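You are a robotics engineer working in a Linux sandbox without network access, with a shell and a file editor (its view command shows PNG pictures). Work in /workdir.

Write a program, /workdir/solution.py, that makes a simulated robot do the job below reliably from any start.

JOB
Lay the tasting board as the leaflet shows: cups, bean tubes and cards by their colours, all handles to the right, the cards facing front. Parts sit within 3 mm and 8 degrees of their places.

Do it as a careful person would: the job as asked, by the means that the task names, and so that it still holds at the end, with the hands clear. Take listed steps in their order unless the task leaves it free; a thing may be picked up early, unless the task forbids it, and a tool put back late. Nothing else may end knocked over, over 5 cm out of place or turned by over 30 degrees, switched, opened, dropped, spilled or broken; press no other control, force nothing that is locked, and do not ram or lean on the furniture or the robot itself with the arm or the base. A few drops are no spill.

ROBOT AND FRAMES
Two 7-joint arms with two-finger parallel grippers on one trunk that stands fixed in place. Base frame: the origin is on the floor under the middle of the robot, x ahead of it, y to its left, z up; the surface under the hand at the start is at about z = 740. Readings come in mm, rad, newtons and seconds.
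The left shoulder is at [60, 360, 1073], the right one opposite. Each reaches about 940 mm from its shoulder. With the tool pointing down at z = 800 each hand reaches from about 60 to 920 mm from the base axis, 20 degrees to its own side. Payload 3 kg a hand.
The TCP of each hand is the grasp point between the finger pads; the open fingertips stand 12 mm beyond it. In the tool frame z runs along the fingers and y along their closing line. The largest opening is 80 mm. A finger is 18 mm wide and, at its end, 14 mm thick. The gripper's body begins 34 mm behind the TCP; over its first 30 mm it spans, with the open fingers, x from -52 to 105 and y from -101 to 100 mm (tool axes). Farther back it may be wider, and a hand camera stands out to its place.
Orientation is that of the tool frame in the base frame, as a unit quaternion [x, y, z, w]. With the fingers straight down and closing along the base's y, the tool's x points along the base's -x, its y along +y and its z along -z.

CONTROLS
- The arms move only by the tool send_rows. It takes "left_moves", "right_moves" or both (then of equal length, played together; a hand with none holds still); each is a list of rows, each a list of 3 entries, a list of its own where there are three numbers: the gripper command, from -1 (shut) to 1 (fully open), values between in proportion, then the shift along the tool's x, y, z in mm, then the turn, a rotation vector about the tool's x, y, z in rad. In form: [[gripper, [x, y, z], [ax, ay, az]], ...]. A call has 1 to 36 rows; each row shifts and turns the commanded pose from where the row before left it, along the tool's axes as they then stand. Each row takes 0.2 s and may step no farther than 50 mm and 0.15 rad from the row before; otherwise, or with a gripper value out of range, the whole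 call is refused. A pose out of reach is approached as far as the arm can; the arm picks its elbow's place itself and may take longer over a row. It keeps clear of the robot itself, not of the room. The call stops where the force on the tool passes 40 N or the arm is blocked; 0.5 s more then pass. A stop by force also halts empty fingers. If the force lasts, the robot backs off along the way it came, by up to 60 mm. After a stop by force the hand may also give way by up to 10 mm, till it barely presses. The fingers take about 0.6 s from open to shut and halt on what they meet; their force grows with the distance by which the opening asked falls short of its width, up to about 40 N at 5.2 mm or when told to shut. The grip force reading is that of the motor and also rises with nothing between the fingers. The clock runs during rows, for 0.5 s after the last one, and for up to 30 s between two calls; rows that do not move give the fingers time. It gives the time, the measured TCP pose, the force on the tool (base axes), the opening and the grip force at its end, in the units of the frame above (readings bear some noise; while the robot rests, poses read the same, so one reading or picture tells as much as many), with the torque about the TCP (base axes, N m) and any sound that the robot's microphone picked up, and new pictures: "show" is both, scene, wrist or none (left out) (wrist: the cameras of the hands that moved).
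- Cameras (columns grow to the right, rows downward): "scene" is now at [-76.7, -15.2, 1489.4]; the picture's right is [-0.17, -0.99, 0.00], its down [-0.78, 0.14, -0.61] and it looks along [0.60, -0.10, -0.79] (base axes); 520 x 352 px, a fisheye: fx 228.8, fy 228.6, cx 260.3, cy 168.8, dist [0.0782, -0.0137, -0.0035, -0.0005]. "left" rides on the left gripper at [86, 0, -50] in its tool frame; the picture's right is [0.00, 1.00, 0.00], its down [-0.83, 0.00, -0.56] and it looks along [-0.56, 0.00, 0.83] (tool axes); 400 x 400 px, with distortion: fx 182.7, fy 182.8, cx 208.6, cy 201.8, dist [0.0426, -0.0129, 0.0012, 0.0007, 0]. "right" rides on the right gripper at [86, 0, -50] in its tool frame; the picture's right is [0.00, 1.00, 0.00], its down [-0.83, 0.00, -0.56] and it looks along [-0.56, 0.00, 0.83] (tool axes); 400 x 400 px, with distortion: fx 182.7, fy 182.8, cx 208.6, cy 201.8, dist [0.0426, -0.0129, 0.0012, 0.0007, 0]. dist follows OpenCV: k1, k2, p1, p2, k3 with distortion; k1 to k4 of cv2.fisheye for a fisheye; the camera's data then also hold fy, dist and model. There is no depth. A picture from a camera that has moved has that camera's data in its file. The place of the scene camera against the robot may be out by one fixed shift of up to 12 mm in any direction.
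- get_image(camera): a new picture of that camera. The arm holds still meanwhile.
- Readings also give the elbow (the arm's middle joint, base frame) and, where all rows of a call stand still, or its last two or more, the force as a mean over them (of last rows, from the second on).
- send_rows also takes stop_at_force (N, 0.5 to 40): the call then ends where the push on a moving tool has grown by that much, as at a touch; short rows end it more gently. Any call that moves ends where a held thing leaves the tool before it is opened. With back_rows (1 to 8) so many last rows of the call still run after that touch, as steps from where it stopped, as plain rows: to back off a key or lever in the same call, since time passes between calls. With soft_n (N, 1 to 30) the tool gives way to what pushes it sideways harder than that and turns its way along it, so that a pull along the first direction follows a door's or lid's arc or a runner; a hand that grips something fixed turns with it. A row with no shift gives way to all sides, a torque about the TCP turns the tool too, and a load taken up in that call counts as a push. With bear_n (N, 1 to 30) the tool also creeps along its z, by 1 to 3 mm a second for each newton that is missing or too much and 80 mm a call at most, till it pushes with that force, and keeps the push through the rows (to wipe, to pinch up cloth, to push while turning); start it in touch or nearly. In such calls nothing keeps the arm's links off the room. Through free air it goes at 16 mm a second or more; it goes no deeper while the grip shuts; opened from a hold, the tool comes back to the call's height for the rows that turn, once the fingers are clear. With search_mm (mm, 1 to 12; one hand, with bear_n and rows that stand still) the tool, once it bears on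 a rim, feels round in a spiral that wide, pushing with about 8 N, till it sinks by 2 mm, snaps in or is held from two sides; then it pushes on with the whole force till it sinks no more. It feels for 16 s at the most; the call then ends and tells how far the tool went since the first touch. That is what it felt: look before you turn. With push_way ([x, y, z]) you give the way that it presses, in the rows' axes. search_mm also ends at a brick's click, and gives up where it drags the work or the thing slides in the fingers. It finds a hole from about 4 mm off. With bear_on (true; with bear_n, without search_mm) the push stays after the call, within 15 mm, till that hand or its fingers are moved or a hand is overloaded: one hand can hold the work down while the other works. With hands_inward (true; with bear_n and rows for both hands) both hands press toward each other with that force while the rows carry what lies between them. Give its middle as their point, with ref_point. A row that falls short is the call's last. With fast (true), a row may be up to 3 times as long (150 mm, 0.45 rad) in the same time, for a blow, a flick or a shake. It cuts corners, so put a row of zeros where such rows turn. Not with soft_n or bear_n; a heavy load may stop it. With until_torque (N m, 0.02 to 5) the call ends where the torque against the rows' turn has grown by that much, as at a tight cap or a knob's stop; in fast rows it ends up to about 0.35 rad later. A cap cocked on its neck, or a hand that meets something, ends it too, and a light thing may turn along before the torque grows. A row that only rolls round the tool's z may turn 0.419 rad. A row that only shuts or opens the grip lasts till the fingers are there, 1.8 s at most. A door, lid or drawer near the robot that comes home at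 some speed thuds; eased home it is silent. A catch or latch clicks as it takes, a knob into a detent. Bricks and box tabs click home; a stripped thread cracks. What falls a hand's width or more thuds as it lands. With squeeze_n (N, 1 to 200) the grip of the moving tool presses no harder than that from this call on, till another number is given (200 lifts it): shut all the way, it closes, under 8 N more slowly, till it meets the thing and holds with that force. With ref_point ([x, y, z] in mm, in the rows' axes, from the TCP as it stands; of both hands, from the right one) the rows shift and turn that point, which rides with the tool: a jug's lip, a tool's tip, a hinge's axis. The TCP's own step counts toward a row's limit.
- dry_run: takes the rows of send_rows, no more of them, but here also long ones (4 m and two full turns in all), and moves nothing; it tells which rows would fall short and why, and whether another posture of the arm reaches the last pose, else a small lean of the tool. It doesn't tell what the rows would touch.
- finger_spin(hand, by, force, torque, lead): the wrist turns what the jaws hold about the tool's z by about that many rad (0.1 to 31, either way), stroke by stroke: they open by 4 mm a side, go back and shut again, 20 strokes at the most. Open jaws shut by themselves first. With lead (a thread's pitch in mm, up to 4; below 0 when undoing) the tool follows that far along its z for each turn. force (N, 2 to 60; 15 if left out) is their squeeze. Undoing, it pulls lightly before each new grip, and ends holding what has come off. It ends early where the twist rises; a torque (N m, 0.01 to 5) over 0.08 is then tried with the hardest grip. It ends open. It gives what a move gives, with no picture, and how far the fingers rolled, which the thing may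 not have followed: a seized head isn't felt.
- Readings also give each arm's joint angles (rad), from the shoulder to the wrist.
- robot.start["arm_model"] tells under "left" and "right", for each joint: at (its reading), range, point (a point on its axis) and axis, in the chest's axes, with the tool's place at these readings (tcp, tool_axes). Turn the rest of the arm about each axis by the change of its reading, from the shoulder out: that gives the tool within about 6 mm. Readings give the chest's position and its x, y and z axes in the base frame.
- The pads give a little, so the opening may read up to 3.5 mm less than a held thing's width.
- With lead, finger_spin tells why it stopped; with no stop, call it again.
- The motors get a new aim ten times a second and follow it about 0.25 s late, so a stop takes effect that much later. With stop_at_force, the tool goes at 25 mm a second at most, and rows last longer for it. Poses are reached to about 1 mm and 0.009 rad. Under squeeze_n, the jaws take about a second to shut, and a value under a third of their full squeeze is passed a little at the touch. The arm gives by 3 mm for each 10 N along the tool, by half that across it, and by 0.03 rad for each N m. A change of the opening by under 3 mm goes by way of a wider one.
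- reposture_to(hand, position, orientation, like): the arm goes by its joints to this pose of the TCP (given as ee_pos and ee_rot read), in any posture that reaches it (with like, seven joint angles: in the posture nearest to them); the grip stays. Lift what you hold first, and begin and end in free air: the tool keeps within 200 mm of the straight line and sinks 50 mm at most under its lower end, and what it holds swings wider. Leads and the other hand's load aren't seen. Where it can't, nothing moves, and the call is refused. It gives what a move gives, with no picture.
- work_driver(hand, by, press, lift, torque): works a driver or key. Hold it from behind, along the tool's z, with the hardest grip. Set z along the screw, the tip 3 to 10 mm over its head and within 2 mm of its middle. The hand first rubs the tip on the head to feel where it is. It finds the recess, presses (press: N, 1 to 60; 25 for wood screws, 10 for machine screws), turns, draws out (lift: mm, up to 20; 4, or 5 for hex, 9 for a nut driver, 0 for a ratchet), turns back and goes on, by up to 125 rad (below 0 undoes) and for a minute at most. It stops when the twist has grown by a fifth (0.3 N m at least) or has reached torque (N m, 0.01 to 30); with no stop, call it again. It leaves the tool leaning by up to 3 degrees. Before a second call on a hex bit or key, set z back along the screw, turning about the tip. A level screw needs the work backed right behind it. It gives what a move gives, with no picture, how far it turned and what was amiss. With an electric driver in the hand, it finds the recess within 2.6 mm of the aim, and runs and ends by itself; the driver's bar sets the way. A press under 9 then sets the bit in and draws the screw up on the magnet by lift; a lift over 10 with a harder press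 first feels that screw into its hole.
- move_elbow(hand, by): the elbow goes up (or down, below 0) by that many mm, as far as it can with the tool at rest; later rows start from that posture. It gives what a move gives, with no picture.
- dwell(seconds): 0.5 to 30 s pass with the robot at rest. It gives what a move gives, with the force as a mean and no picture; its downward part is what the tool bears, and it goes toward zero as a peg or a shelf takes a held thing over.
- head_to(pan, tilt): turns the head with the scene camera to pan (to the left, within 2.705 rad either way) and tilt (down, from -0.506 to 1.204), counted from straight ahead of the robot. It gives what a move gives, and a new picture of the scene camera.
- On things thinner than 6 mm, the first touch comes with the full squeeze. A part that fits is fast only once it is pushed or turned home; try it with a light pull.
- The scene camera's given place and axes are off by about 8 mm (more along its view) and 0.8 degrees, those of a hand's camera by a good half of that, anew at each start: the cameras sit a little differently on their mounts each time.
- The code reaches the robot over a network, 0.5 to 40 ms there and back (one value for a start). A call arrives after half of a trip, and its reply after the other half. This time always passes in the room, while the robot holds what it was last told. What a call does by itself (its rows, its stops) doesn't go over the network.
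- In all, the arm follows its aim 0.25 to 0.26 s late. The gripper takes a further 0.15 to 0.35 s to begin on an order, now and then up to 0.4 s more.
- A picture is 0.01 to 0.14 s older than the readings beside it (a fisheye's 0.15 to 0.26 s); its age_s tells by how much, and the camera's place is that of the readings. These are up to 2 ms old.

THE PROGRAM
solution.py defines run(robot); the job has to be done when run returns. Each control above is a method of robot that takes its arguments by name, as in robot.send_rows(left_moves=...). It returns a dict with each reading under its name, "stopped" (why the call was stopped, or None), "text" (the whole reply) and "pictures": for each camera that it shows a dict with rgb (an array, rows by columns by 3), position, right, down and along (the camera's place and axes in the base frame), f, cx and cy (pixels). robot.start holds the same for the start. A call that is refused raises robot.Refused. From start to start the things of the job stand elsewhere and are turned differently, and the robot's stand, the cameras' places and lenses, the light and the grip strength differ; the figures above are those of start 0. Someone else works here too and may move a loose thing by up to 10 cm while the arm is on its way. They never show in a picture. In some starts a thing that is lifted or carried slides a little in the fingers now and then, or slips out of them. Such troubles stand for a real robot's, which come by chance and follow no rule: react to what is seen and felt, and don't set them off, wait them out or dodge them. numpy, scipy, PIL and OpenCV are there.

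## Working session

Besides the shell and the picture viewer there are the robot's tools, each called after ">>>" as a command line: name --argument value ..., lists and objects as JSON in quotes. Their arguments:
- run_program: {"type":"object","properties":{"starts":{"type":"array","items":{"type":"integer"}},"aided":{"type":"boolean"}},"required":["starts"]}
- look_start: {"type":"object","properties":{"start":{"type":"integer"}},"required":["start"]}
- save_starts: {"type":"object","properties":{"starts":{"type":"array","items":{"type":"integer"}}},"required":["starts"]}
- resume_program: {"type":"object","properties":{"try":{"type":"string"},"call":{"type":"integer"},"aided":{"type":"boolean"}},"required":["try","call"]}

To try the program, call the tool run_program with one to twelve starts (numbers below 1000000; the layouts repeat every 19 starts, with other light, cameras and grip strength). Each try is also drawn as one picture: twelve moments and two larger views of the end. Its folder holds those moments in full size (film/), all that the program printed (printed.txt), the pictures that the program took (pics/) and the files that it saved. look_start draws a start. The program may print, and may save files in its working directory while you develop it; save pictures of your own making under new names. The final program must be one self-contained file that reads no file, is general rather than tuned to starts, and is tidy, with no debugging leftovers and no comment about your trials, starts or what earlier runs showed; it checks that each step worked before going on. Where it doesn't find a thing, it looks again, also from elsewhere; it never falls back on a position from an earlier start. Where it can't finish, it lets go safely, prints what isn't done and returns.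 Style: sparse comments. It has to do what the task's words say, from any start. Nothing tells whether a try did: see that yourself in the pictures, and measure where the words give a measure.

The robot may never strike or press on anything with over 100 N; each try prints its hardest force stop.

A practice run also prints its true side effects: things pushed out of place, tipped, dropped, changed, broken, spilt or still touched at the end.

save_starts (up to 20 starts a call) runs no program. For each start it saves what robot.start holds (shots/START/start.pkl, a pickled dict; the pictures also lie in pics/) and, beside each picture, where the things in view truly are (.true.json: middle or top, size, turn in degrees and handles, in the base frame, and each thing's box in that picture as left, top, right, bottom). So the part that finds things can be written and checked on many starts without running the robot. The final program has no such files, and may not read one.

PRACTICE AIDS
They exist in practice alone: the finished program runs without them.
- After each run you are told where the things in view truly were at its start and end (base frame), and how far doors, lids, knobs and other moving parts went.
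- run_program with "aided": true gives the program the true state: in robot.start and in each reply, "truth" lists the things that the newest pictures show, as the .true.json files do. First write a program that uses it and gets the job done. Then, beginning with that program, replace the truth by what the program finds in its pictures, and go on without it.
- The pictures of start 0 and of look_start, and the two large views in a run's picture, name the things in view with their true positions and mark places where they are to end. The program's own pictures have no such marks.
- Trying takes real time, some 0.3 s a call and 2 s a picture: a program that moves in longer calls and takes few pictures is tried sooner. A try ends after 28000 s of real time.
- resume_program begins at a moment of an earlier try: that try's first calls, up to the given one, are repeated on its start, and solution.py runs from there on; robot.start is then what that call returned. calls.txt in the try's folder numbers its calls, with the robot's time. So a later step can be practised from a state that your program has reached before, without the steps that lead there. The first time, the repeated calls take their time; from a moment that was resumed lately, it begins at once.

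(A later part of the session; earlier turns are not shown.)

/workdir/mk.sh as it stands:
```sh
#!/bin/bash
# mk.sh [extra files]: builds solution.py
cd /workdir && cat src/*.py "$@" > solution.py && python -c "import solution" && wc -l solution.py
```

```bash
cd /workdir && cat src/g_plan.py
```

```text
# ---------------------------------------------------------------- grasps and routes

@dataclass
class Grasp:
    tool: np.ndarray        # in the part's frame
    contact: np.ndarray     # the point of the part between the pads
    width: float
    cost: float


def grasps(kind):
    found = []

    def add(contact, yaw, pitch, beyond, width, cost):
        """The fingertips reach that far beyond the contact."""
        tool = tool_pose(contact, yaw, pitch) @ shift(z=beyond - 12)
        fingers = clearance(tool, CUP_HANDLE, width + 6)[1] if kind == "cup" else np.inf
        room = min(clearance(tool, SURFACE[kind], width)[0] - 2, fingers)
        if room > 1:
            found.append(Grasp(tool, np.array(contact, float), width, cost + max(5 / room - 1, 0)))

    if kind == "card":
        for yaw, side in itertools.product((90, 270), (-1, 1)):
            for pitch in (0, 15, 30, 35, 40, 45, 50, 55, 60)[side > 0:]:
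                add((0, 0, 56), yaw, side * pitch, 9, 60.0, 0.0)
            for z in (25, 33):
                add((0, 0, z), yaw, side * 90, 1, 60.0, 1.0)
        for yaw, pitch in itertools.product((0, 180), (-30, -15, 0, 15, 30)):
            add((0, 0, 52), yaw, pitch, 9, 2.0, 3.0)
    elif kind == "spoon":
        for yaw, x in itertools.product((0, 180), (-8, 4, 16, 26, 32, 37)):
            add((x, 0, 2.2), yaw, 0, 2, 7.0, (x / 50) ** 2 + yaw / 600)
    else:
        below = {"tube": (22, 13, 40), "glass": (16, 10, 30), "dish": (13, 8), "cup": (11, 6, 22, 32)}[kind]
        for (rank, under), pitch, side, beyond, yaw in itertools.product(
                enumerate(below), (0, 15, 30, 40, 50, 60, 75, 88), (-1, 1), (9, 4), range(0, 360, 15)):
            if pitch or side > 0:
                z = HEIGHT[kind] - under
                add((0, 0, z), yaw, side * pitch, beyond, 2 * radius(kind, z), 0.3 * rank + 0.8 * (beyond < 9))
    return found


def awkwardness(tools):
    """A cost for fingers that do not point down or do not close on the level."""
    tilt, slope = 180 - lean(tools), np.degrees(np.arcsin(np.abs(tools[..., 2, 1]).clip(0, 1)))
    return np.where((tilt > 63) | (slope > 17), np.inf, (tilt / 45) ** 2 + (slope / 12) ** 2)


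def spun(kind, poses):
    return (poses[:, None] @ turn(z=np.arange(0, 360, 15 if kind in SPINS_FREELY else 360))).reshape(-1, 4, 4)


@dataclass
class Plan:
    arm: Arm
    grasp: Grasp
    goal: np.ndarray        # the part's pose when it is let go
    rest: np.ndarray        # and when it has settled
    take_opening: float
    put_opening: float
    cost: float


class Planner:
    def __init__(self, scene, arms):
        self.scene, self.arms = scene, arms
        self.grasps = {kind: grasps(kind) for kind in ORDER}
        self.shunned = {arm: [] for arm in arms}    # tool poses that did not work

    def headroom(self, points):
        scene = self.scene
        ground = np.where(scene.over_board(points, 1.5), BOARD_THICK, MAT_THICK * ~scene.bare[cells(points)])
        return points[:, 2] - scene.table - ground

    def crowding(self, part, pose, grasp, others):
        """A cost for the lack of room round a hand that comes straight down, and the gap for each finger."""
        tool = pose @ grasp.tool
        body, fingers = np.min([clearance(shift(z=up) @ tool, others, grasp.width) for up in (0, 25)], 0)
        body = min(body, self.headroom(apply(tool, HAND_SKIN)).min())
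        tips = apply(tool, finger_skin(grasp.width + 8))
        low = tips[:, 2] - apply(pose, SURFACE[part.kind])[:, 2].min()
        low = np.where(self.scene.over_board(tips, 1.5) | self.scene.over_board(pose[:3, 3], 40), self.headroom(tips), low).min()
        is_flat = part.kind == "spoon" or grasp.contact[2] < 40 and part.kind == "card"
        if body < 2 or fingers < 3.5 or low < (-4 if is_flat else 0.8):
            return np.inf, 0
        return max(14 / body - 1, 0) + max(10 / fingers - 1, 0) + (0 if is_flat else max(3 / low - 1, 0)), np.clip(fingers - 2.5, 2.5, 8)

    def effort(self, arm, tools):
        cost = awkwardness(tools) + np.maximum(arm.strain(tools), arm.strain(shift(z=70) @ tools))
        for bad in self.shunned[arm]:
            cost += 6 * ((gap(tools, bad) < 9) & ((tools[..., :3, :3] * bad[:3, :3]).sum((-1, -2)) > 2.85))
        return cost + np.maximum(-arm.side * tools[..., 1, 3], 0) / 300

    def direct(self, part, goals):
        """The cheapest way for one arm to carry the part to one of the goals, or None."""
        options = [g for g in self.grasps[part.kind] if np.isfinite(awkwardness(part.pose @ g.tool))]
        if not options or not len(goals):
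            return None
        tools = np.array([g.tool for g in options])
        take, put = part.pose @ tools, goals[:, None] @ tools
        costs = np.array([self.effort(arm, take) + self.effort(arm, put) + np.abs(arm.twist(take) - arm.twist(put)) / 400
                          + np.abs(heading(take @ DOWN)) / 900 for arm in self.arms])
        costs += np.array([g.cost for g in options]) + gap(goals, part.pose)[:, None] / 300
        others = self.scene.obstacles(without=part)
        rooms, best = {}, None

        def room(pose, grasp):
            key = (pose @ grasp.tool).round(2).tobytes()
            if key not in rooms:
                rooms[key] = self.crowding(part, pose, grasp, others[norm(others - pose[:3, 3]) < 330])
            return rooms[key]

        for a, j, i in zip(*np.unravel_index(np.argsort(costs, None)[:np.isfinite(costs).sum()], costs.shape)):
            grasp, bound = options[i], np.inf if best is None else best.cost
            if costs[a, j, i] > bound - 0.1:
                break
            first, wide = room(part.pose, grasp)
            if costs[a, j, i] + first < bound:
                second, narrow = room(goals[j], grasp)
                if costs[a, j, i] + first + second < bound:
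                    best = Plan(self.arms[a], grasp, goals[j], goals[j], min(grasp.width + 2 * wide, FULL_OPENING),
                                grasp.width + 2 * min(narrow, 4), costs[a, j, i] + first + second)
        return best

    def free_spots(self, part):
        """Points on the bare table, well apart and near the part, where it can be put down."""
        scene = self.scene
        room = CELL * ndimage.distance_transform_edt(scene.bare & ~scene.over_board(FLOOR_PLAN))
        spots = FLOOR_PLAN[(room > 44) & (scene.inside > 52) & scene.open] + (0, 0, scene.table)
        spots = spots[cKDTree(scene.obstacles(without=part)[:, :2]).query(spots[:, :2])[0] > 55]
        chosen = []
        while len(spots) and len(chosen) < 10:
            chosen.append(spots[(norm(spots - part.centre()) + norm(spots - scene.board[:3, 3])).argmin()])
            spots = spots[norm(spots - chosen[-1]) > 70]
        return shift(*np.reshape(chosen, (-1, 3)).T)

    def halts(self, part, seat):
        """Poses where the part can wait for a better grasp: upright ones first, then lying ones."""
        kind = part.kind
        if kind == "card":
            upright = (seat @ turn(z=180))[None]
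            sides = [self.scene.board @ turn(z=90 * k) @ shift(along, BOARD_HALF[1 - k % 2] - 8)
                     for k in range(4) for along in spaced(-1, 1, 0.25 + 0.25 * (k % 2)) * (BOARD_HALF[k % 2] - 40)]
            face_up = part.pose[2, 1] < 0
            lying = np.array(sides) @ (FALLEN[kind][0] if face_up else turn(z=180) @ FALLEN[kind][1])
            others = cKDTree(self.scene.obstacles(without=part))
            lying = lying[[others.query(apply(T, SURFACE[kind]))[0].min() > 8 for T in lying]]
        else:
            spots = self.free_spots(part)
            upright = (spots[:, None] @ turn(z=np.arange(0, 360, 30))).reshape(-1, 4, 4)
            now = shift(*-part.centre()[:2], -part.points()[:, 2].min()) @ part.pose
            lying = (spots[:, None] @ turn(z=np.arange(0, 360, 30)) @ now).reshape(-1, 4, 4)
        return [upright] + [lying] * bool(lean(part.pose) > 45)

    def plan(self, part, seat):
        """The next carry that takes the part to its seat or to a halt on the way, or None."""
        goals = spun(part.kind, seat[None])
        if part.kind == "spoon":
            rolls = np.array([0, -6, 6, -12, 12])
            goals = shift(z=2.5 + 0.3 * np.abs(rolls)) @ seat @ turn(x=rolls)
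        best = self.direct(part, goals)
        if best is not None:
            best.rest = seat if part.kind == "spoon" else best.goal
            if best.cost < 9:
                return best
        start = part.pose
        for halts in self.halts(part, seat):
            left = halts
            for _ in range(8):
                first = self.direct(part, left)
                if first is None:
                    break
                part.pose = first.goal
                second = self.direct(part, goals)
                part.pose = start
                if second is not None:
                    return first if best is None or first.cost + second.cost < best.cost else best
                left = left[(gap(left, first.goal) > 50) | ((left[:, :3, :3] * first.goal[:3, :3]).sum((1, 2)) < 2.4)]
            if best is not None:
                break
            goals = np.r_[goals, halts]
        return best

    def route(self, arm, goal):
        """Rows that take the hand over everything to the goal, or to a safe height above it.

        A load is kept low and away from the table's edge, in case it slips.
        """
        scene, loaded = self.scene, arm.load is not None
        low = loaded and len(scene.known()) == len(scene.parts)
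        heights = np.full(FLOOR_PLAN.shape[:2], scene.table + (BOARD_THICK if low else 100), np.float32)
        points = scene.obstacles(without=arm.load)
        np.maximum.at(heights, cells(points), points[:, 2])
        heights = cv2.dilate(heights, disc(3 if loaded else 5)) + 12
        body = np.r_[HAND_SKIN, finger_skin(arm.width() if loaded else FULL_OPENING)]
        if loaded:
            body = np.r_[body, apply(arm.held, SURFACE[arm.load.kind])]

        start, end = arm.unwound(arm.aim, goal)
        s = np.linspace(0, 1, int(max(norm((end - start)[:2]) / 10, norm((end - start)[3:]) / 5, 12)))
        line = start + np.outer(s, end - start)
        body = apply(wound(line), body)
        bends = np.sin(np.pi * np.outer(s, (1, 2, 3)))

        def bent(x):
            aside = bends @ x.reshape(-1, 3, 2)
            lift = (heights[cells(body[..., :2] + aside[:, :, None])] - body[..., 2]).max(-1).clip(0)
            z = line[:, 2] + ndimage.maximum_filter1d(lift, 3, mode="nearest")
            z = np.minimum(np.maximum.accumulate(z, 1), np.maximum.accumulate(z[:, ::-1], 1)[:, ::-1])
            return np.dstack([line[:, :2] + aside, z, np.broadcast_to(line[:, 3:], z.shape + (3,))])

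        def value(x, _):
            paths = bent(x)
            toll = 1 + np.minimum(arm.strain(wound(paths)), 30) + (paths[..., 2] - line[:, 2]) / (12 if loaded else 80)
            if loaded:
                toll += np.maximum(1 - scene.inside[cells(paths)] / 110, 0) * 8
            return -(toll[:, 1:] * (norm(np.diff(paths[..., :2], axis=1)) + 2)).sum(1) / 300

        size = min(norm((end - start)[:2]) / 4 + 15, 70)
        path = bent(maximise(value, size * np.repeat((1, 0.6, 0.4), 2), range(5 if loaded else 2), 80))[0]
        step = 20 if loaded else 44
        rise = paced(np.array([start, path[0]]), step) if path[0, 2] > start[2] + 0.5 else []
        return rise + paced(path, step)
```

```bash
cd /workdir && cat src/h_job.py; cat exp/hooks.py
```

```text
# ---------------------------------------------------------------- the job

# Viewpoints for the left hand, mirrored for the right one: ahead of and beside the board's middle, height, yaw, pitch.
CALIBRATION_VIEWS = ((-20, 0, 260, 0, -25), (-20, 0, 240, 60, -15), (-20, 0, 240, -120, -15), (-20, 0, 220, -30, 12),
                     (-20, 60, 200, 0, -25))
SURVEY_VIEWS = ((-140, 70), (-140, 230), (0, 290), (150, 260), (160, 420), (150, 580), (0, 600), (0, 440), (-140, 390),
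                (-140, 540))
SEATED = 2.4, 6.0       # distance and angle within which a part counts as seated
PROBES = [(0, 0), (0, 0)] + [r * np.array([np.cos(a), np.sin(a)]) for r in (1.0, 2.0, 3.0)
                             for a in np.radians((0, 180, 90, 270)) + (r == 2) * np.pi / 4]


class Job:
    def __init__(self, robot):
        self.arms = [Arm(robot, name) for name in SIDE]
        self.scene = Scene()
        self.planner = Planner(self.scene, self.arms)

    # ------------------------------------------------------------ moving and looking

    def travel(self, arm, goal):
        for other in self.arms:
            if other is not arm and goal is not arm.home and gap(other.aim, other.home) > 30:
                self.travel(other, other.home)
        arm.run(self.planner.route(arm, goal))

    def pictures(self, arm, viewpoints):
        views = []
        for viewpoint in viewpoints:
            try:
                self.travel(arm, viewpoint)
            except Trouble as why:
                print(why)
            views.append(arm.look())
        return views

    def look_round(self, centre, height, spread):
        arm = min(self.arms, key=lambda a: norm(a.shoulder[:2] - centre[:2]))
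        targets = np.r_[ring(spread, 0, 4), [[0, 0, 0]]] + (centre[0] + 10, centre[1], self.scene.table)
        return self.pictures(arm, [arm.viewpoint(target, height, 0, -24) for target in targets])

    def look_over_table(self, offset=0.0, yaw=0.0):
        x, y = self.scene.board[:2, 3]
        return [view for arm in self.arms for view in self.pictures(arm, [
            arm.viewpoint((x + ahead + offset, y + (aside + offset) * arm.side, self.scene.table), 245, yaw * arm.side, -22)
            for ahead, aside in SURVEY_VIEWS])]

    def spot_board(self):
        for x, y in ((560, 30), (560, -250), (560, 300), (400, 0), (720, 0)):
            arm = self.arms[y < 0]
            views = self.pictures(arm, [arm.viewpoint((x, y, self.scene.table), 420, 0, -14)])
            board, contrast = guess_board(views, self.scene.table + BOARD_THICK)
            if contrast > 0.11:
                yield board

    def find_board(self):
        """Locates the board and, with it as the gauge, the hands' cameras; returns the pictures of it."""
        for rough in self.spot_board():
            views = [view for arm in self.arms for view in self.pictures(arm, [
                arm.viewpoint(rough[:3, 3] + (ahead, aside * arm.side, 0), height, yaw * arm.side, pitch)
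                for ahead, aside, height, yaw, pitch in CALIBRATION_VIEWS])]
            rough = guess_board(views, rough[2, 3])[0]
            for half_turn in (180, 0):
                for arm in self.arms:
                    arm.mount = np.eye(4)
                board, share = fit_board(views, rough @ turn(z=half_turn), self.arms)
                if share > 0.75:
                    self.scene.board = board
                    for view in views:
                        if view.arm.white is None:
                            view.arm.white = colour_cast([v for v in views if v.arm is view.arm], board)
                        view.mask_fingers()
                    return views
        raise Trouble("the board was not found")

    def follow_board(self):
        """Finds the board again after it seemed to have moved."""
        for rough in itertools.chain([self.scene.board], self.spot_board()):
            views = self.look_round(rough[:3, 3], 270, 90)
            starts = [rough, guess_board(views, rough[2, 3])[0]]
            board, share = max((fit_board(views, T @ turn(z=half_turn)) for T in starts for half_turn in (0, 180)),
                               key=lambda result: result[1])
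            if share > 0.55:
                return self.scene.move_board(board)
        raise Trouble("the board was lost from sight")

    def survey(self):
        scene = self.scene
        views = self.find_board()
        behind = shift(scene.board[0, 3] + 170, scene.board[1, 3], scene.table + 7) @ turn(z=-90)
        leaflet, value = find_leaflet(views, behind)
        if value < 0.3:
            views += self.look_round(behind[:3, 3], 420, 120)
            leaflet, value = find_leaflet(views, behind)
        if value < 0.3:
            raise Trouble("the leaflet, which stands in the hands' way, was not found")
        scene.fixtures = apply(leaflet, LEAFLET_SURFACE)
        views += self.look_over_table()
        scene.map_table(views, leaflet)
        self.take_stock(views, scene.open)

    def take_stock(self, views, region):
        """Measures the parts that are known in the region, and searches it for those that are missing."""
        scene = self.scene
        for part in scene.known():
            if region[cells(part.centre())] and len(best_views(views, part.centre(), 3)) == 3:
                pose, match = scene.measure(part, part.pose, views)
                stays = deviation(part.kind, pose, part.pose)[0] < 3
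                part.pose = pose if match > (FAINT_MATCH if stays else CLEAR_MATCH) else None
        missing = [part for part in scene.parts if part.pose is None]
        for _, group in itertools.groupby(missing, str):
            group, doubtful = list(group), []
            for pose, match in scene.search(group[0], views, region, len(group))[:len(group) + 3]:
                if group and match < CLEAR_MATCH:
                    closer = self.look_round((pose @ middle(group[0].kind))[:3, 3], 190, 55)
                    pose, match = scene.measure(group[0], pose, closer)
                if group and match >= CLEAR_MATCH:
                    group.pop().pose = pose
                elif match > FAIR_MATCH:
                    doubtful.append((match, pose))
            for part, (_, pose) in zip(group, sorted(doubtful, key=lambda result: -result[0])):
                part.pose = pose

    def review(self, centre):
        self.take_stock(self.look_round(centre, 250, 85), norm(FLOOR_PLAN[..., :2] - centre[:2]) < 190)

    def sight(self, arm, part, pose, tolerance, needed):
        """The part's pose in a new picture, which has to show it near the given pose."""
        spread = (2.5, 2.5, 0, 0, 0, spin_spread(part.kind, pose, 4))
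        seen, match = fit(part, pose, [arm.look()], spread, hidden=self.scene.hidden(part.kind, pose))
        distance, angle = deviation(part.kind, seen, pose)
        if match < needed or distance > tolerance or angle > 10:
            raise Trouble(f"the {part} is not where it should be")
        return seen

    # ------------------------------------------------------------ carrying one part

    def check_grip(self, arm, grasp):
        if not max(grasp.width - 9, 0.4 * grasp.width) < arm.width() < grasp.width + 5:
            arm.load = None
            raise Trouble(f"the {arm.name} hand holds nothing")

    def take(self, part, plan, needed):
        arm, grasp = plan.arm, plan.grasp
        self.travel(arm, shift(z=70) @ part.pose @ grasp.tool)
        part.pose = self.sight(arm, part, part.pose, 4, needed)
        tool = part.pose @ grasp.tool
        arm.opening = plan.take_opening
        arm.move(shift(z=max(part.points()[:, 2].max() - tool[2, 3] + 24, 25)) @ tool, step=25)
        arm.settle(tool)
        arm.feel_down(tool[2, 3] - 0.6)
        if gap(arm.pose(), tool) > 3:
            self.planner.shunned[arm].append(tool)
            raise Trouble(f"something is in the way at the {part}")
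        part.pose = self.sight(arm, part, part.pose, 3, FAINT_MATCH)
        arm.set_fingers(0)
        held = inv(arm.pose()) @ part.pose
        arm.load, arm.held = part, shift(y=-apply(held, grasp.contact[None])[0, 1]) @ held
        try:
            self.check_grip(arm, grasp)
        except Trouble:
            self.planner.shunned[arm].append(tool)
            raise
        arm.move(shift(z=22) @ arm.aim, step=8)

    def check_load(self, arm, grasp, view):
        """Follows the part if it has slid or swung in the fingers."""
        part, tool = arm.load, arm.pose()
        pose = tool @ arm.held
        pivot = tool @ shift(z=3)
        seen, match = fit(part, pose, [view], (1.2, 0, 1.2, 0, 2, 1.5 * (part.kind in ("card", "spoon"))), pivot, levels=(1, 1, 0, 0, 0))
        for start in [pivot @ shift(x, 0, z) @ inv(pivot) @ pose for x, z in ((0, 0), (0, 9), (9, 0), (-9, 0))]:
            other, better = fit(part, start, [view], (4, 0, 4, 0, 9, 0), pivot, levels=(2, 2, 2, 1, 1, 1, 0, 0, 0))
            if better > match + 0.12:
                seen, match = other, better
        if part.kind == "cup":
            seen, match = fit(part, seen, [view], (0.5, 0.5, 0, 0, 0, 4), seen, levels=(1, 1, 0, 0))
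        distance, angle = deviation(part.kind, seen, pose)
        if match > FAINT_MATCH and (distance > 1.2 or angle > 3):
            arm.held = inv(tool) @ seen

    def check_board(self, view, goal):
        """Follows small shifts of the board; returns the goal where it is now."""
        scene = self.scene
        board, share = fit_board([view], scene.board, reaches=(6, 4, 2))
        moved = board @ inv(scene.board) @ goal
        if share < 0.25 or gap(moved, goal) > 5:
            raise BoardMoved(f"the board is not where the {view.arm.name} hand expects it")
        if share < 0.5 or gap(moved, goal) < 1:
            return goal
        scene.move_board(board)
        return moved

    def put(self, plan, goal):
        """Takes the load to the goal and lowers it there, trying again nearby while it catches on a rim."""
        arm, part, scene = plan.arm, plan.arm.load, self.scene
        on_board = scene.over_board(goal[:3, 3])
        depth = max(scene.board[2, 3] - apply(goal, SURFACE[part.kind])[:, 2].min(), 0) if on_board else 0
        self.travel(arm, goal @ inv(arm.held))
        for count, probe in enumerate(PROBES):
            self.check_grip(arm, plan.grasp)
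            if count % 4 < 2:
                view = arm.look()
                self.check_load(arm, plan.grasp, view)
                if on_board and not count:
                    goal = self.check_board(view, goal)
            tool = shift(*probe) @ goal @ inv(arm.held)
            arm.move(shift(z=max(arm.aim[2, 3] - tool[2, 3], depth + 8)) @ tool, step=8)
            arm.move(shift(z=depth + 5) @ tool, step=12)
            arm.settle(tool, 0.4)
            arm.feel_down(tool[2, 3] - 3, force=5, step=2)
            self.check_grip(arm, plan.grasp)
            if arm.pose()[2, 3] - tool[2, 3] < max(depth - 8, 4 if depth > 5 else 9):
                return goal
            arm.move(shift(z=depth + 12) @ tool, step=8)
        raise Trouble(f"the {part} does not go down")

    def let_go(self, arm, opening):
        arm.load = None
        arm.set_fingers(opening)
        arm.move(shift(z=25) @ arm.aim, step=8)
        arm.move(shift(z=45) @ arm.aim, step=25)
        arm.set_fingers(FULL_OPENING)

    def carry(self, part, plan, needed):
        arm, origin = plan.arm, part.pose
        try:
            self.take(part, plan, needed)
            goal = self.put(plan, plan.goal)
        except Trouble:
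            self.back_off(plan, origin)
            raise
        part.pose = goal @ inv(plan.goal) @ plan.rest
        self.let_go(arm, plan.put_opening)
        part.pose = self.sight(arm, part, part.pose, 5, FAINT_MATCH)

    def back_off(self, plan, origin):
        """Frees the hand after a failed step; a part that it still holds goes back where it came from."""
        arm, part = plan.arm, plan.arm.load
        if part is not None:
            try:
                self.check_grip(arm, plan.grasp)
                self.planner.shunned[arm].append(plan.goal @ plan.grasp.tool)
                self.travel(arm, origin @ inv(arm.held))
            except Trouble as why:
                print(why)
            if arm.load is not None:
                arm.feel_down(arm.aim[2, 3] + self.scene.table - apply(arm.aim @ arm.held, SURFACE[part.kind])[:, 2].min() - 5)
            part.pose = arm.pose() @ arm.held
        if arm.opening < FULL_OPENING:
            self.let_go(arm, max(arm.opening, plan.put_opening))

    # ------------------------------------------------------------ laying the board

    def is_seated(self, part, column, limits=SEATED):
        return part.pose is not None and all(np.less(deviation(part.kind, part.pose, self.scene.seat(part.kind, column)), limits))

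    def choose(self, kind, column):
        """The part for this seat: the one of its colour, else the nearest that has no seat yet."""
        seat = self.scene.seat(kind, column)
        free = [part for part in self.scene.known() if part.kind == kind and part.colour in (None, column)
                and not any(self.is_seated(part, other) for other in COLUMNS if other != column and not part.colour)]
        return min(free, key=lambda part: gap(part.pose, seat), default=None)

    def feasible_plan(self, part, seat):
        for _ in range(8):
            plan = self.planner.plan(part, seat)
            if plan is None:
                break
            take, put = part.pose @ plan.grasp.tool, plan.goal @ plan.grasp.tool
            way = shift(z=70) @ take, take, shift(z=40) @ take, shift(z=40) @ put, put, shift(z=70) @ put
            if plan.arm.can_reach(*way):
                return plan
            self.planner.shunned[plan.arm].append(put if plan.arm.can_reach(*way[:3]) else take)
        return None

    def lay(self, kind, column):
        searches, needed = 0, FAIR_MATCH
        for _ in range(10):
            part = self.choose(kind, column)
            if part is None:
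                searches += 1
                if searches > 2:
                    return
                self.take_stock(self.look_over_table(*((50, 25), (-35, -25))[searches - 1]), self.scene.open)
                continue
            if self.is_seated(part, column):
                return
            plan = self.feasible_plan(part, self.scene.seat(kind, column))
            if plan is None:
                return print(f"no way was found to move the {part}")
            before = part.pose
            try:
                self.carry(part, plan, needed)
                if self.is_seated(part, column):
                    return
                self.review(part.centre())
            except Trouble as why:
                print(why)
                self.review(part.centre())
                if isinstance(why, BoardMoved):
                    self.follow_board()
            needed = FAINT_MATCH if part.pose is not None and gap(part.pose, before) < 3 else FAIR_MATCH

    def unfinished(self, limits=SEATED):
        seats = [(kind, column) for kind in ORDER for column in (["blue"] if kind == "dish" else COLUMNS)]
        return [(kind, column) for kind, column in seats
                if not any(part.kind == kind and part.colour in (None, column) and self.is_seated(part, column, limits)
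                           for part in self.scene.known())]

    def inspect(self):
        scene = self.scene
        targets = apply(scene.board, np.array([[-170, 70, 0], [-170, -80, 0], [-20, -80, 0], [-20, 70, 0], [150, 70, 0], [150, -80, 0]]))
        arm = self.arms[bool(scene.board[1, 3] < 0)]
        views = self.pictures(arm, [arm.viewpoint(target + (20, 0, 0), 230, 0, -24) for target in targets])
        board, share = fit_board(views, scene.board, reaches=(5, 3, 2))
        if share > 0.5:
            scene.move_board(board)
        else:
            self.follow_board()
        self.take_stock(views, scene.over_board(FLOOR_PLAN, 60))

    def work(self):
        for arm in self.arms:
            self.travel(arm, arm.home)
        self.survey()
        for _ in range(3):
            for kind, column in self.unfinished():
                self.lay(kind, column)
            self.inspect()
            if not self.unfinished():
                break

    def finish(self):
        for arm in self.arms:
            try:
                self.travel(arm, arm.home)
            except Trouble as why:
                print(why)
        left = self.unfinished((3, 8))
        print("Not done: " + ", ".join(f"{kind} of the {column} column" for kind, column in left) if left else "The board is laid.")


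def run(robot):
    job = Job(robot)
    try:
        job.work()
    except (Trouble, robot.Refused) as why:
        print("Gave up:", why)
    job.finish()


# ======== development hooks
import pickle, time, sys, traceback
LOG = []; TXT = open('trace.txt', 'w'); T0 = time.time(); JOB = []
def note(*a):
    TXT.write(' '.join(str(np.round(x, 1).tolist() if isinstance(x, (np.ndarray, float, np.floating)) else x) for x in a) + '\n'); TXT.flush()
def print(*a):
    note('!!', *a); sys.stdout.write(' '.join(map(str, a))[:110] + '\n')
def _look(self):
    r = self.robot.get_image(camera=self.name); f = sys._getframe(1); tag = f.f_code.co_name
    if tag in ('sight', 'pictures'):
        f = f.f_back; tag = f.f_code.co_name
    LOG.append(dict(tag=tag, hand=self.name, pic=r['pictures'][self.name], truth=r.get('truth'), tool=self.pose(), width=self.width(), held=self.held, load=self.load and (self.load.kind, self.load.colour),
                    parts=[(p.kind, p.colour, p.pose) for p in JOB[0].scene.parts], board=JOB[0].scene.board, clock=self.reply['clock']))
    return View(r['pictures'][self.name], self)
Arm.look = _look
def _wrap(owner, name, after=None, before=None):
    old = getattr(owner, name) if owner else globals()[name]
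    def new(*a, **k):
        state = before(*a, **k) if before else None
        r = old(*a, **k)
        if after: after(r, state, *a, **k)
        return r
    setattr(owner, name, new) if owner else globals().__setitem__(name, new)
def _fit(r, _, part, pose, views, *a, **k):
    if sys._getframe(2).f_code.co_name == 'sight': note('   sight', len(LOG) - 1, str(part), 'm', int(r[1] * 100), 'd', np.array(deviation(part.kind, r[0], pose)))
    FITS.append(r[1])
FITS = []
_wrap(None, 'fit', _fit)
_wrap(Job, '__init__', lambda r, s, self, robot: JOB.append(self))
_wrap(Job, 'find_board', lambda r, s, self: (LOG.append(dict(tag='board', board=self.scene.board, mounts={a.name: a.mount for a in self.arms}, white={a.name: a.white for a in self.arms})), note('board', self.scene.board[:3, 3], heading(self.scene.board))))
_wrap(Scene, 'map_table', lambda r, s, self, v, l: LOG.append(dict(tag='map', maps=(self.fixtures, self.inside.astype(np.float16), self.bare, self.open))))
_wrap(Scene, 'search', lambda r, t, self, part, *a: note('  search', str(part), [(int(m * 100), *T[:3, 3].round().astype(int).tolist(), int(lean(T))) for T, m in r], int(time.time() - t), 's'), lambda *a: time.time())
_wrap(Scene, 'measure', lambda r, s, self, part, pose, views: sys._getframe(2).f_code.co_name == 'take_stock' and note('  measure', len(LOG) - 1, str(part), int(r[1] * 100), r[0][:3, 3], 'd', np.array(deviation(part.kind, r[0], pose))))
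_wrap(Job, 'feasible_plan', lambda p, t, self, part, seat: p and note('== plan', str(part), p.arm.name, 'contact', p.grasp.contact, 'tilt', 180 - lean(part.pose @ p.grasp.tool), 180 - lean(p.goal @ p.grasp.tool), 'cost', p.cost, 'seat' if gap(p.goal, seat) < 8 else 'HALT', 'shun', sum(map(len, self.planner.shunned.values())), 'took', time.time() - t, 'real', int(time.time() - T0)), lambda *a: time.time())
def _load(r, held, self, arm, grasp, view):
    note('   load', len(LOG) - 1, 'm', [int(m * 100) for m in FITS], 'd', (arm.held - held)[:3, 3], norm(rotvec(inv(held) @ arm.held)), 'w', arm.width())
_wrap(Job, 'check_load', _load, lambda self, arm, *a: (FITS.clear(), arm.held)[1])
_wrap(None, 'fit_board', lambda r, s, views, board, *a, **k: note('   board fit', len(views), int(r[1] * 100), (r[0] - board)[:2, 3]))
_wrap(Arm, 'feel_down', lambda r, s, self, h, **k: note('   down', self.pose()[2, 3] - h, np.array(self.reply[self.name + '_force']), (r or '')[:30]))
_run = run
def run(robot):
    LOG.append(dict(tag='start', truth=robot.start.get('truth')))
    try: _run(robot)
    except Exception: note(traceback.format_exc()); raise
    finally:
        note('real', int(time.time() - T0)); pickle.dump(LOG, open('log.pkl', 'wb'))
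```

```bash
cd /workdir && ./mk.sh exp/hooks.py && cat dev.py && cat t_p.py && cat lm.py
```

```text
1533 solution.py
import pickle,time,sys,glob
import numpy as np
from lm import lmont
import solution as S
from solution import *
class FakeArm(Arm):
    def __init__(s,name):
        s.name=name; s.side=1 if name=='left' else -1; s.mount=np.eye(4); s.l=None; s.white=0; s.shoulder=np.array([60,360.*s.side,1073.]); s.home=tool_pose((420,490*s.side,1080)); s.aim=s.home; s.opening=80
    def pose(s): return s.l['tool']
    def width(s): return s.l['width']
    def can_reach(s,*t): return True
def truth_parts(truth):
    out=[]
    for t in truth or []:
        w=t['name'].split(); kind={'pot':'dish'}.get(w[-1],w[-1])
        if kind not in HEIGHT: continue
        T=shift(*t['centre'])@turn(z=t['yaw'])@shift(-9.5 if kind=='cup' else 0,0,-HEIGHT[kind]/2)
        p=Part(kind,w[0] if w[0] in COLUMNS else None,T); p.tilt=t['tilt']; out.append(p)
    return out
def load(run):
    L=pickle.load(open(f'runs/{run}/log.pkl','rb'))
    arms={n:FakeArm(n) for n in('left','right')}
    b=[l for l in L if l['tag']=='board'][0]
    for n in arms: arms[n].mount=b['mounts'][n]
    for l in L:
        if 'pic' in l:
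            a=arms[l['hand']]; a.l=l; l['view']=View(l['pic'],a)
    base=[l for l in L if l['tag'] in('cal','survey')]
    board=b['board']
    if run<'013': board,q=fit_board([l['view'] for l in base],board,list(arms.values()),reaches=(3,2))
    for n,a in arms.items(): a.white=colour_cast([l['view'] for l in L if l['tag']=='cal' and l['hand']==n],board)
    parts=[]
    for l in base:
        for n in truth_parts(l['truth']):
            if not any(o.kind==n.kind and gap(o.pose,n.pose)<5 for o in parts): parts.append(n)
    return L,arms,board,[l['view'] for l in base],parts
def say(*a):
    print(*[np.round(x,1).tolist() if isinstance(x,(np.ndarray,float,np.floating)) else x for x in a],flush=True)
OLD=['009_start0','011_start1','011_start2','011_start5','011_start13']
NEW=['013_start%d'%k for k in (3,4,6,7,8,9,10,12,15,17)]
def show(v,E,pose,size=400,pad=1.25):
    M=inv(v.camera)@pose; eye=-M[:3,:3].T@M[:3,3]
    l,r=((E[:,k:k+3]*(eye-E[:,:3])).sum(1)>0 for k in(6,9)); e=E[(l^r)|(l&(E[:,12]==1))|(E[:,12]==2)]
    a,b=(v.project(apply(pose,e[:,:3]+s*e[:,3:6])) for s in(-.2,.2)); ok=(np.abs(a-200)<230).all(1); a,b=a[ok],b[ok]
    c=(a.min(0)+a.max(0))/2; k=size/(np.ptp(a,axis=0).max()*pad+6)
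    im=cv2.warpAffine(v.rgb,np.array([[k,0,size/2-k*c[0]],[0,k,size/2-k*c[1]]]),(size,size),flags=cv2.INTER_CUBIC); im=np.clip(im*220/np.percentile(im,98),0,255).astype(np.uint8)
    for p,q in zip(a,b): cv2.line(im,*[tuple((((x-c)*k+size/2)*16).astype(int).tolist()) for x in(p,q)],(255,0,255),1,cv2.LINE_AA,4)
    return im
from t_f import *
for run in sys.argv[1:]:
    L,arms,board,views,parts=load(run); sc=scene_of(L,board,views); t=time.time(); w=[]
    for p in parts:
        if p.tilt>20: p.pose=max((sc.measure(p,shift(*p.centre()[:2],740)@turn(z=y)@FALLEN['glass'][0],views) for y in range(0,360,15)),key=lambda r:r[1])[0] if run[-1]=='6' else shift(*p.centre()[:2],740)@turn(z=7)@FALLEN['glass'][0]
    sc.parts=parts; J=Job.__new__(Job); J.arms=list(arms.values()); J.scene=sc; J.planner=Planner(sc,J.arms); t1=time.time()-t
    for kind,col in J.unfinished():
        for k in range(4):
            p=J.choose(kind,col)
            if p is None or J.is_seated(p,col): break
            t=time.time(); pl=J.feasible_plan(p,sc.seat(kind,col))
            if not pl: w.append(f'{kind} NONE'); break
            a=pl.arm; a.aim=p.pose@pl.grasp.tool; a.load=p; a.held=inv(pl.grasp.tool); a.l=dict(width=pl.grasp.width); r=J.planner.route(a,pl.goal@pl.grasp.tool); a.load=None
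            h=max(apply(T@a.held,SURFACE[kind])[:,2].min() for T in r)-764
            w.append(f"{kind}:{a.name[0]}{pl.cost:.1f}/h{h:.0f}"+(f"/t{180-lean(a.aim):.0f},{180-lean(pl.goal@pl.grasp.tool):.0f}" if lean(pl.goal@pl.grasp.tool)<178 or lean(a.aim)<178 else '')+(f"[{time.time()-t:.0f}s]" if time.time()-t>3 else '')); p.pose=pl.rest
    print(run[9:],'%.0fs'%t1,' '.join(w),flush=True)
import sys,pickle,numpy as np
from PIL import Image, ImageDraw
def lmont(items,out,cols=4,scale=1.0,rot=True):
    w=int(400*scale)
    W=Image.new('RGB',(cols*w,((len(items)+cols-1)//cols)*w))
    for k,(name,a) in enumerate(items):
        im=Image.fromarray(np.clip(a,0,255).astype(np.uint8))
        if rot: im=im.rotate(180)
        im=im.resize((w,w),Image.BICUBIC)
        ImageDraw.Draw(im).text((4,4),name,fill=(255,255,0),font_size=14)
        W.paste(im,((k%cols)*w,(k//cols)*w))
    W.save(out)
if __name__=='__main__':
    L=pickle.load(open(f'runs/{sys.argv[1]}/log.pkl','rb'))
    sel=sys.argv[4:]
    items=[(f"{i} {l['tag']} {l.get('kind','')}",l['pic']['rgb']) for i,l in enumerate(L) if 'pic' in l and (str(i) in sel or l['tag'] in sel or l['tag']+':'+str(l.get('kind')) in sel)]
    lmont(items,'v/m.png',int(sys.argv[2]),float(sys.argv[3]))
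```

>>> run_program --starts '[0,3]' --aided true

```text
start 0: the program ran to its end; ended at 3431 s after 2563 calls; force stops 0; side effects: none; picture: runs/014_start0/film.png
truly, at the start (base frame, mm): tasting board middle [592.0, -52.0, 752.0], turned -89.0 degrees; red origin card middle [590.0, -316.0, 779.0], turned -90.0 degrees; red bean tube middle [700.0, -395.0, 791.0], turned -90.0 degrees; small water glass middle [622.0, 220.0, 784.0], turned 174.0 degrees; red tasting cup middle [683.0, 354.0, 774.0], turned 35.0 degrees; tasting spoon middle [477.0, -454.0, 759.0], turned 0.0 degrees; green origin card middle [710.0, -316.0, 779.0], turned -90.0 degrees; green bean tube middle [490.0, -395.0, 791.0], turned -90.0 degrees; small water glass middle [698.0, 260.0, 784.0], turned -35.0 degrees; green tasting cup middle [471.0, 371.0, 774.0], turned -108.0 degrees; tasting spoon middle [595.0, -454.0, 759.0], turned 0.0 degrees; blue origin card middle [470.0, -316.0, 779.0], turned -90.0 degrees; blue bean tube middle [595.0, -395.0, 791.0], turned -90.0 degrees; small water glass middle [436.0, 152.0, 776.0], turned -162.0 degrees; blue tasting cup middle [570.0, 368.0, 774.0], turned -58.0 degrees; tasting spoon middle [713.0, -454.0, 759.0], turned 0.0 degrees
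truly, at the end (base frame, mm): tasting board middle [592.0, -52.0, 752.0], turned -89.0 degrees; red origin card middle [672.0, 86.0, 781.0], turned -90.0 degrees; red bean tube middle [620.0, 58.0, 789.0], turned -48.0 degrees; small water glass middle [620.0, 106.0, 790.0], turned 162.0 degrees; red tasting cup middle [552.0, 81.0, 780.0], turned -90.0 degrees; tasting spoon middle [478.0, -454.0, 759.0], turned 0.0 degrees; green origin card middle [674.0, -22.0, 781.0], turned -89.0 degrees; green bean tube middle [621.0, -52.0, 789.0], turned 0.0 degrees; small water glass middle [623.0, -110.0, 790.0], turned -49.0 degrees; green tasting cup middle [554.0, -27.0, 780.0], turned -88.0 degrees; tasting spoon middle [508.0, -132.0, 764.0], turned -89.0 degrees; blue origin card middle [675.0, -131.0, 781.0], turned -89.0 degrees; blue bean tube middle [623.0, -159.0, 789.0], turned -89.0 degrees; small water glass middle [622.0, -1.0, 790.0], turned -175.0 degrees; blue tasting cup middle [555.0, -135.0, 780.0], turned -90.0 degrees; tasting spoon middle [714.0, -454.0, 759.0], turned 0.0 degrees
 the way at the blue cup
something is in the way at the blue cup
something is in the way at the blue cup
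something is in the way at the blue cup
the spoon is not where it should be
the right hand holds nothing
the spoon is not where it should be
something is in the way at the spoon
something is in the way at the spoon
something is in the way at the spoon
the spoon is not where it should be
the spoon is not where it should be
the spoon is not where it should be
the spoon is not where it should be
the spoon is not where it should be
the spoon is not where it should be
the spoon is not where it should be
the spoon is not where it should be
the spoon is not where it should be
the spoon is not where it should be
the spoon is not where it should be
the spoon is not where it should be
the spoon is not where it should be
the spoon is not where it should be
the spoon is not where it should be
no way was found to move the glass
no way was found to move the dish
the spoon is not where it should be
the spoon is not where it should be
the spoon is not where it should be
the spoon is not where it should be
the spoon is not where it should be
the spoon is not where it should be
the spoon is not where it should be
something is in the way at the spoon
something is in the way at the spoon
something is in the way at the spoon
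the spoon is not where it should be
something is in the way at the spoon
the spoon is not where it should be
the spoon is not where it should be
the spoon is not where it should be
the spoon is not where it should be
the spoon is not where it should be
the spoon is not where it should be
the spoon is not where it should be
the spoon is not where it should be
the left arm stopped: out of reach
the left hand holds nothing
the spoon is not where it should be
the spoon is not where it should be
the spoon is not where it should be
the spoon is not where it should be
the spoon is not where it should be
the spoon is not where it should be
the spoon is not where it should be
the spoon is not where it should be
the spoon is not where it should be
the spoon is not where it should be
the spoon is not where it should be
the spoon is not where it should be
the spoon is not where it should be
something is in the way at the spoon
something is in the way at the spoon
the spoon is not where it should be
the spoon is not where it should be
the spoon is not where it should be
the spoon is not where it should be
Not done: spoon of the red column, spoon of the green column

start 3: the program ran to its end; ended at 4782 s after 3944 calls; force stops 1, the hardest at 50 N; side effects: none; picture: runs/014_start3/film.png
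truly, at the start (base frame, mm): tasting board middle [591.0, 111.0, 752.0], turned -93.0 degrees; red origin card middle [575.0, -171.0, 779.0], turned -87.0 degrees; red bean tube middle [690.0, -243.0, 791.0], turned -87.0 degrees; small water glass middle [429.0, 253.0, 776.0], turned 164.0 degrees; red tasting cup middle [662.0, 493.0, 774.0], turned -69.0 degrees; tasting spoon middle [471.0, -315.0, 759.0], turned 3.0 degrees; green origin card middle [695.0, -164.0, 779.0], turned -87.0 degrees; green bean tube middle [480.0, -256.0, 791.0], turned -87.0 degrees; small water glass middle [695.0, 375.0, 784.0], turned 64.0 degrees; green tasting cup middle [472.0, 489.0, 774.0], turned -104.0 degrees; tasting spoon middle [589.0, -308.0, 759.0], turned 3.0 degrees; blue origin card middle [456.0, -178.0, 779.0], turned -87.0 degrees; blue bean tube middle [585.0, -250.0, 791.0], turned -87.0 degrees; small water glass middle [438.0, 382.0, 784.0], turned 109.0 degrees; blue tasting cup middle [572.0, 492.0, 774.0], turned -54.0 degrees; tasting spoon middle [706.0, -301.0, 759.0], turned 3.0 degrees
truly, at the end (base frame, mm): tasting board middle [591.0, 111.0, 752.0], turned -93.0 degrees; red origin card middle [679.0, 243.0, 781.0], turned -92.0 degrees; red bean tube middle [626.0, 218.0, 789.0], turned -58.0 degrees; small water glass middle [624.0, 160.0, 790.0], turned 177.0 degrees; red tasting cup middle [566.0, 247.0, 785.0], turned -38.0 degrees; tasting spoon middle [470.0, -316.0, 759.0], turned 5.0 degrees; green origin card middle [675.0, 136.0, 781.0], turned -93.0 degrees; green bean tube middle [621.0, 109.0, 789.0], turned -60.0 degrees; small water glass middle [618.0, 52.0, 790.0], turned -12.0 degrees; green tasting cup middle [554.0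, 137.0, 780.0], turned -96.0 degrees; tasting spoon middle [511.0, 253.0, 764.0], turned -91.0 degrees; blue origin card middle [669.0, 26.0, 781.0], turned -93.0 degrees; blue bean tube middle [616.0, 2.0, 789.0], turned -59.0 degrees; small water glass middle [628.0, 267.0, 790.0], turned 106.0 degrees; blue tasting cup middle [550.0, 29.0, 780.0], turned -94.0 degrees; tasting spoon middle [706.0, -302.0, 759.0], turned 3.0 degrees
 at the spoon
something is in the way at the spoon
something is in the way at the spoon
something is in the way at the spoon
something is in the way at the spoon
something is in the way at the spoon
something is in the way at the spoon
something is in the way at the spoon
something is in the way at the spoon
something is in the way at the spoon
something is in the way at the spoon
something is in the way at the spoon
something is in the way at the spoon
something is in the way at the spoon
no way was found to move the spoon
something is in the way at the spoon
the left arm stopped: stopped in row 6 (left hand): the force on the tool passed its limit at 50 N (the readin
something is in the way at the spoon
something is in the way at the spoon
something is in the way at the spoon
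something is in the way at the spoon
the right arm stopped: stopped in row 24 (right hand): the arm was blocked; the commanded pose is now the meas
no way was found to move the spoon
the right arm stopped: stopped in row 3 (right hand): the arm was blocked (forearm on something outside); the 
the right arm stopped: stopped in row 2 (right hand): the arm was blocked; the commanded pose is now the measu
the right arm stopped: stopped in row 2 (right hand): the arm was blocked; the commanded pose is now the measu
the right arm stopped: stopped in row 5 (right hand): the arm was blocked; the commanded pose is now the measu
the right arm stopped: stopped in row 4 (right hand): the arm was blocked; the commanded pose is now the measu
the right arm stopped: stopped in row 4 (right hand): the arm was blocked; the commanded pose is now the measu
the right arm stopped: stopped in row 4 (right hand): the arm was blocked; the commanded pose is now the measu
the right arm stopped: stopped in row 5 (right hand): the arm was blocked; the commanded pose is now the measu
the right arm stopped: stopped in row 26 (right hand): the arm was blocked; the commanded pose is now the meas
the right arm stopped: stopped in row 3 (right hand): the arm was blocked (forearm on something outside); the 
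the right arm stopped: stopped in row 28 (right hand): the arm was blocked (forearm on something outside); the
the right arm stopped: stopped in row 3 (right hand): the arm was blocked; the commanded pose is now the measu
the right arm stopped: stopped in row 2 (right hand): the arm was blocked; the commanded pose is now the measu
Not done: cup of the red column, spoon of the green column, spoon of the blue column
```

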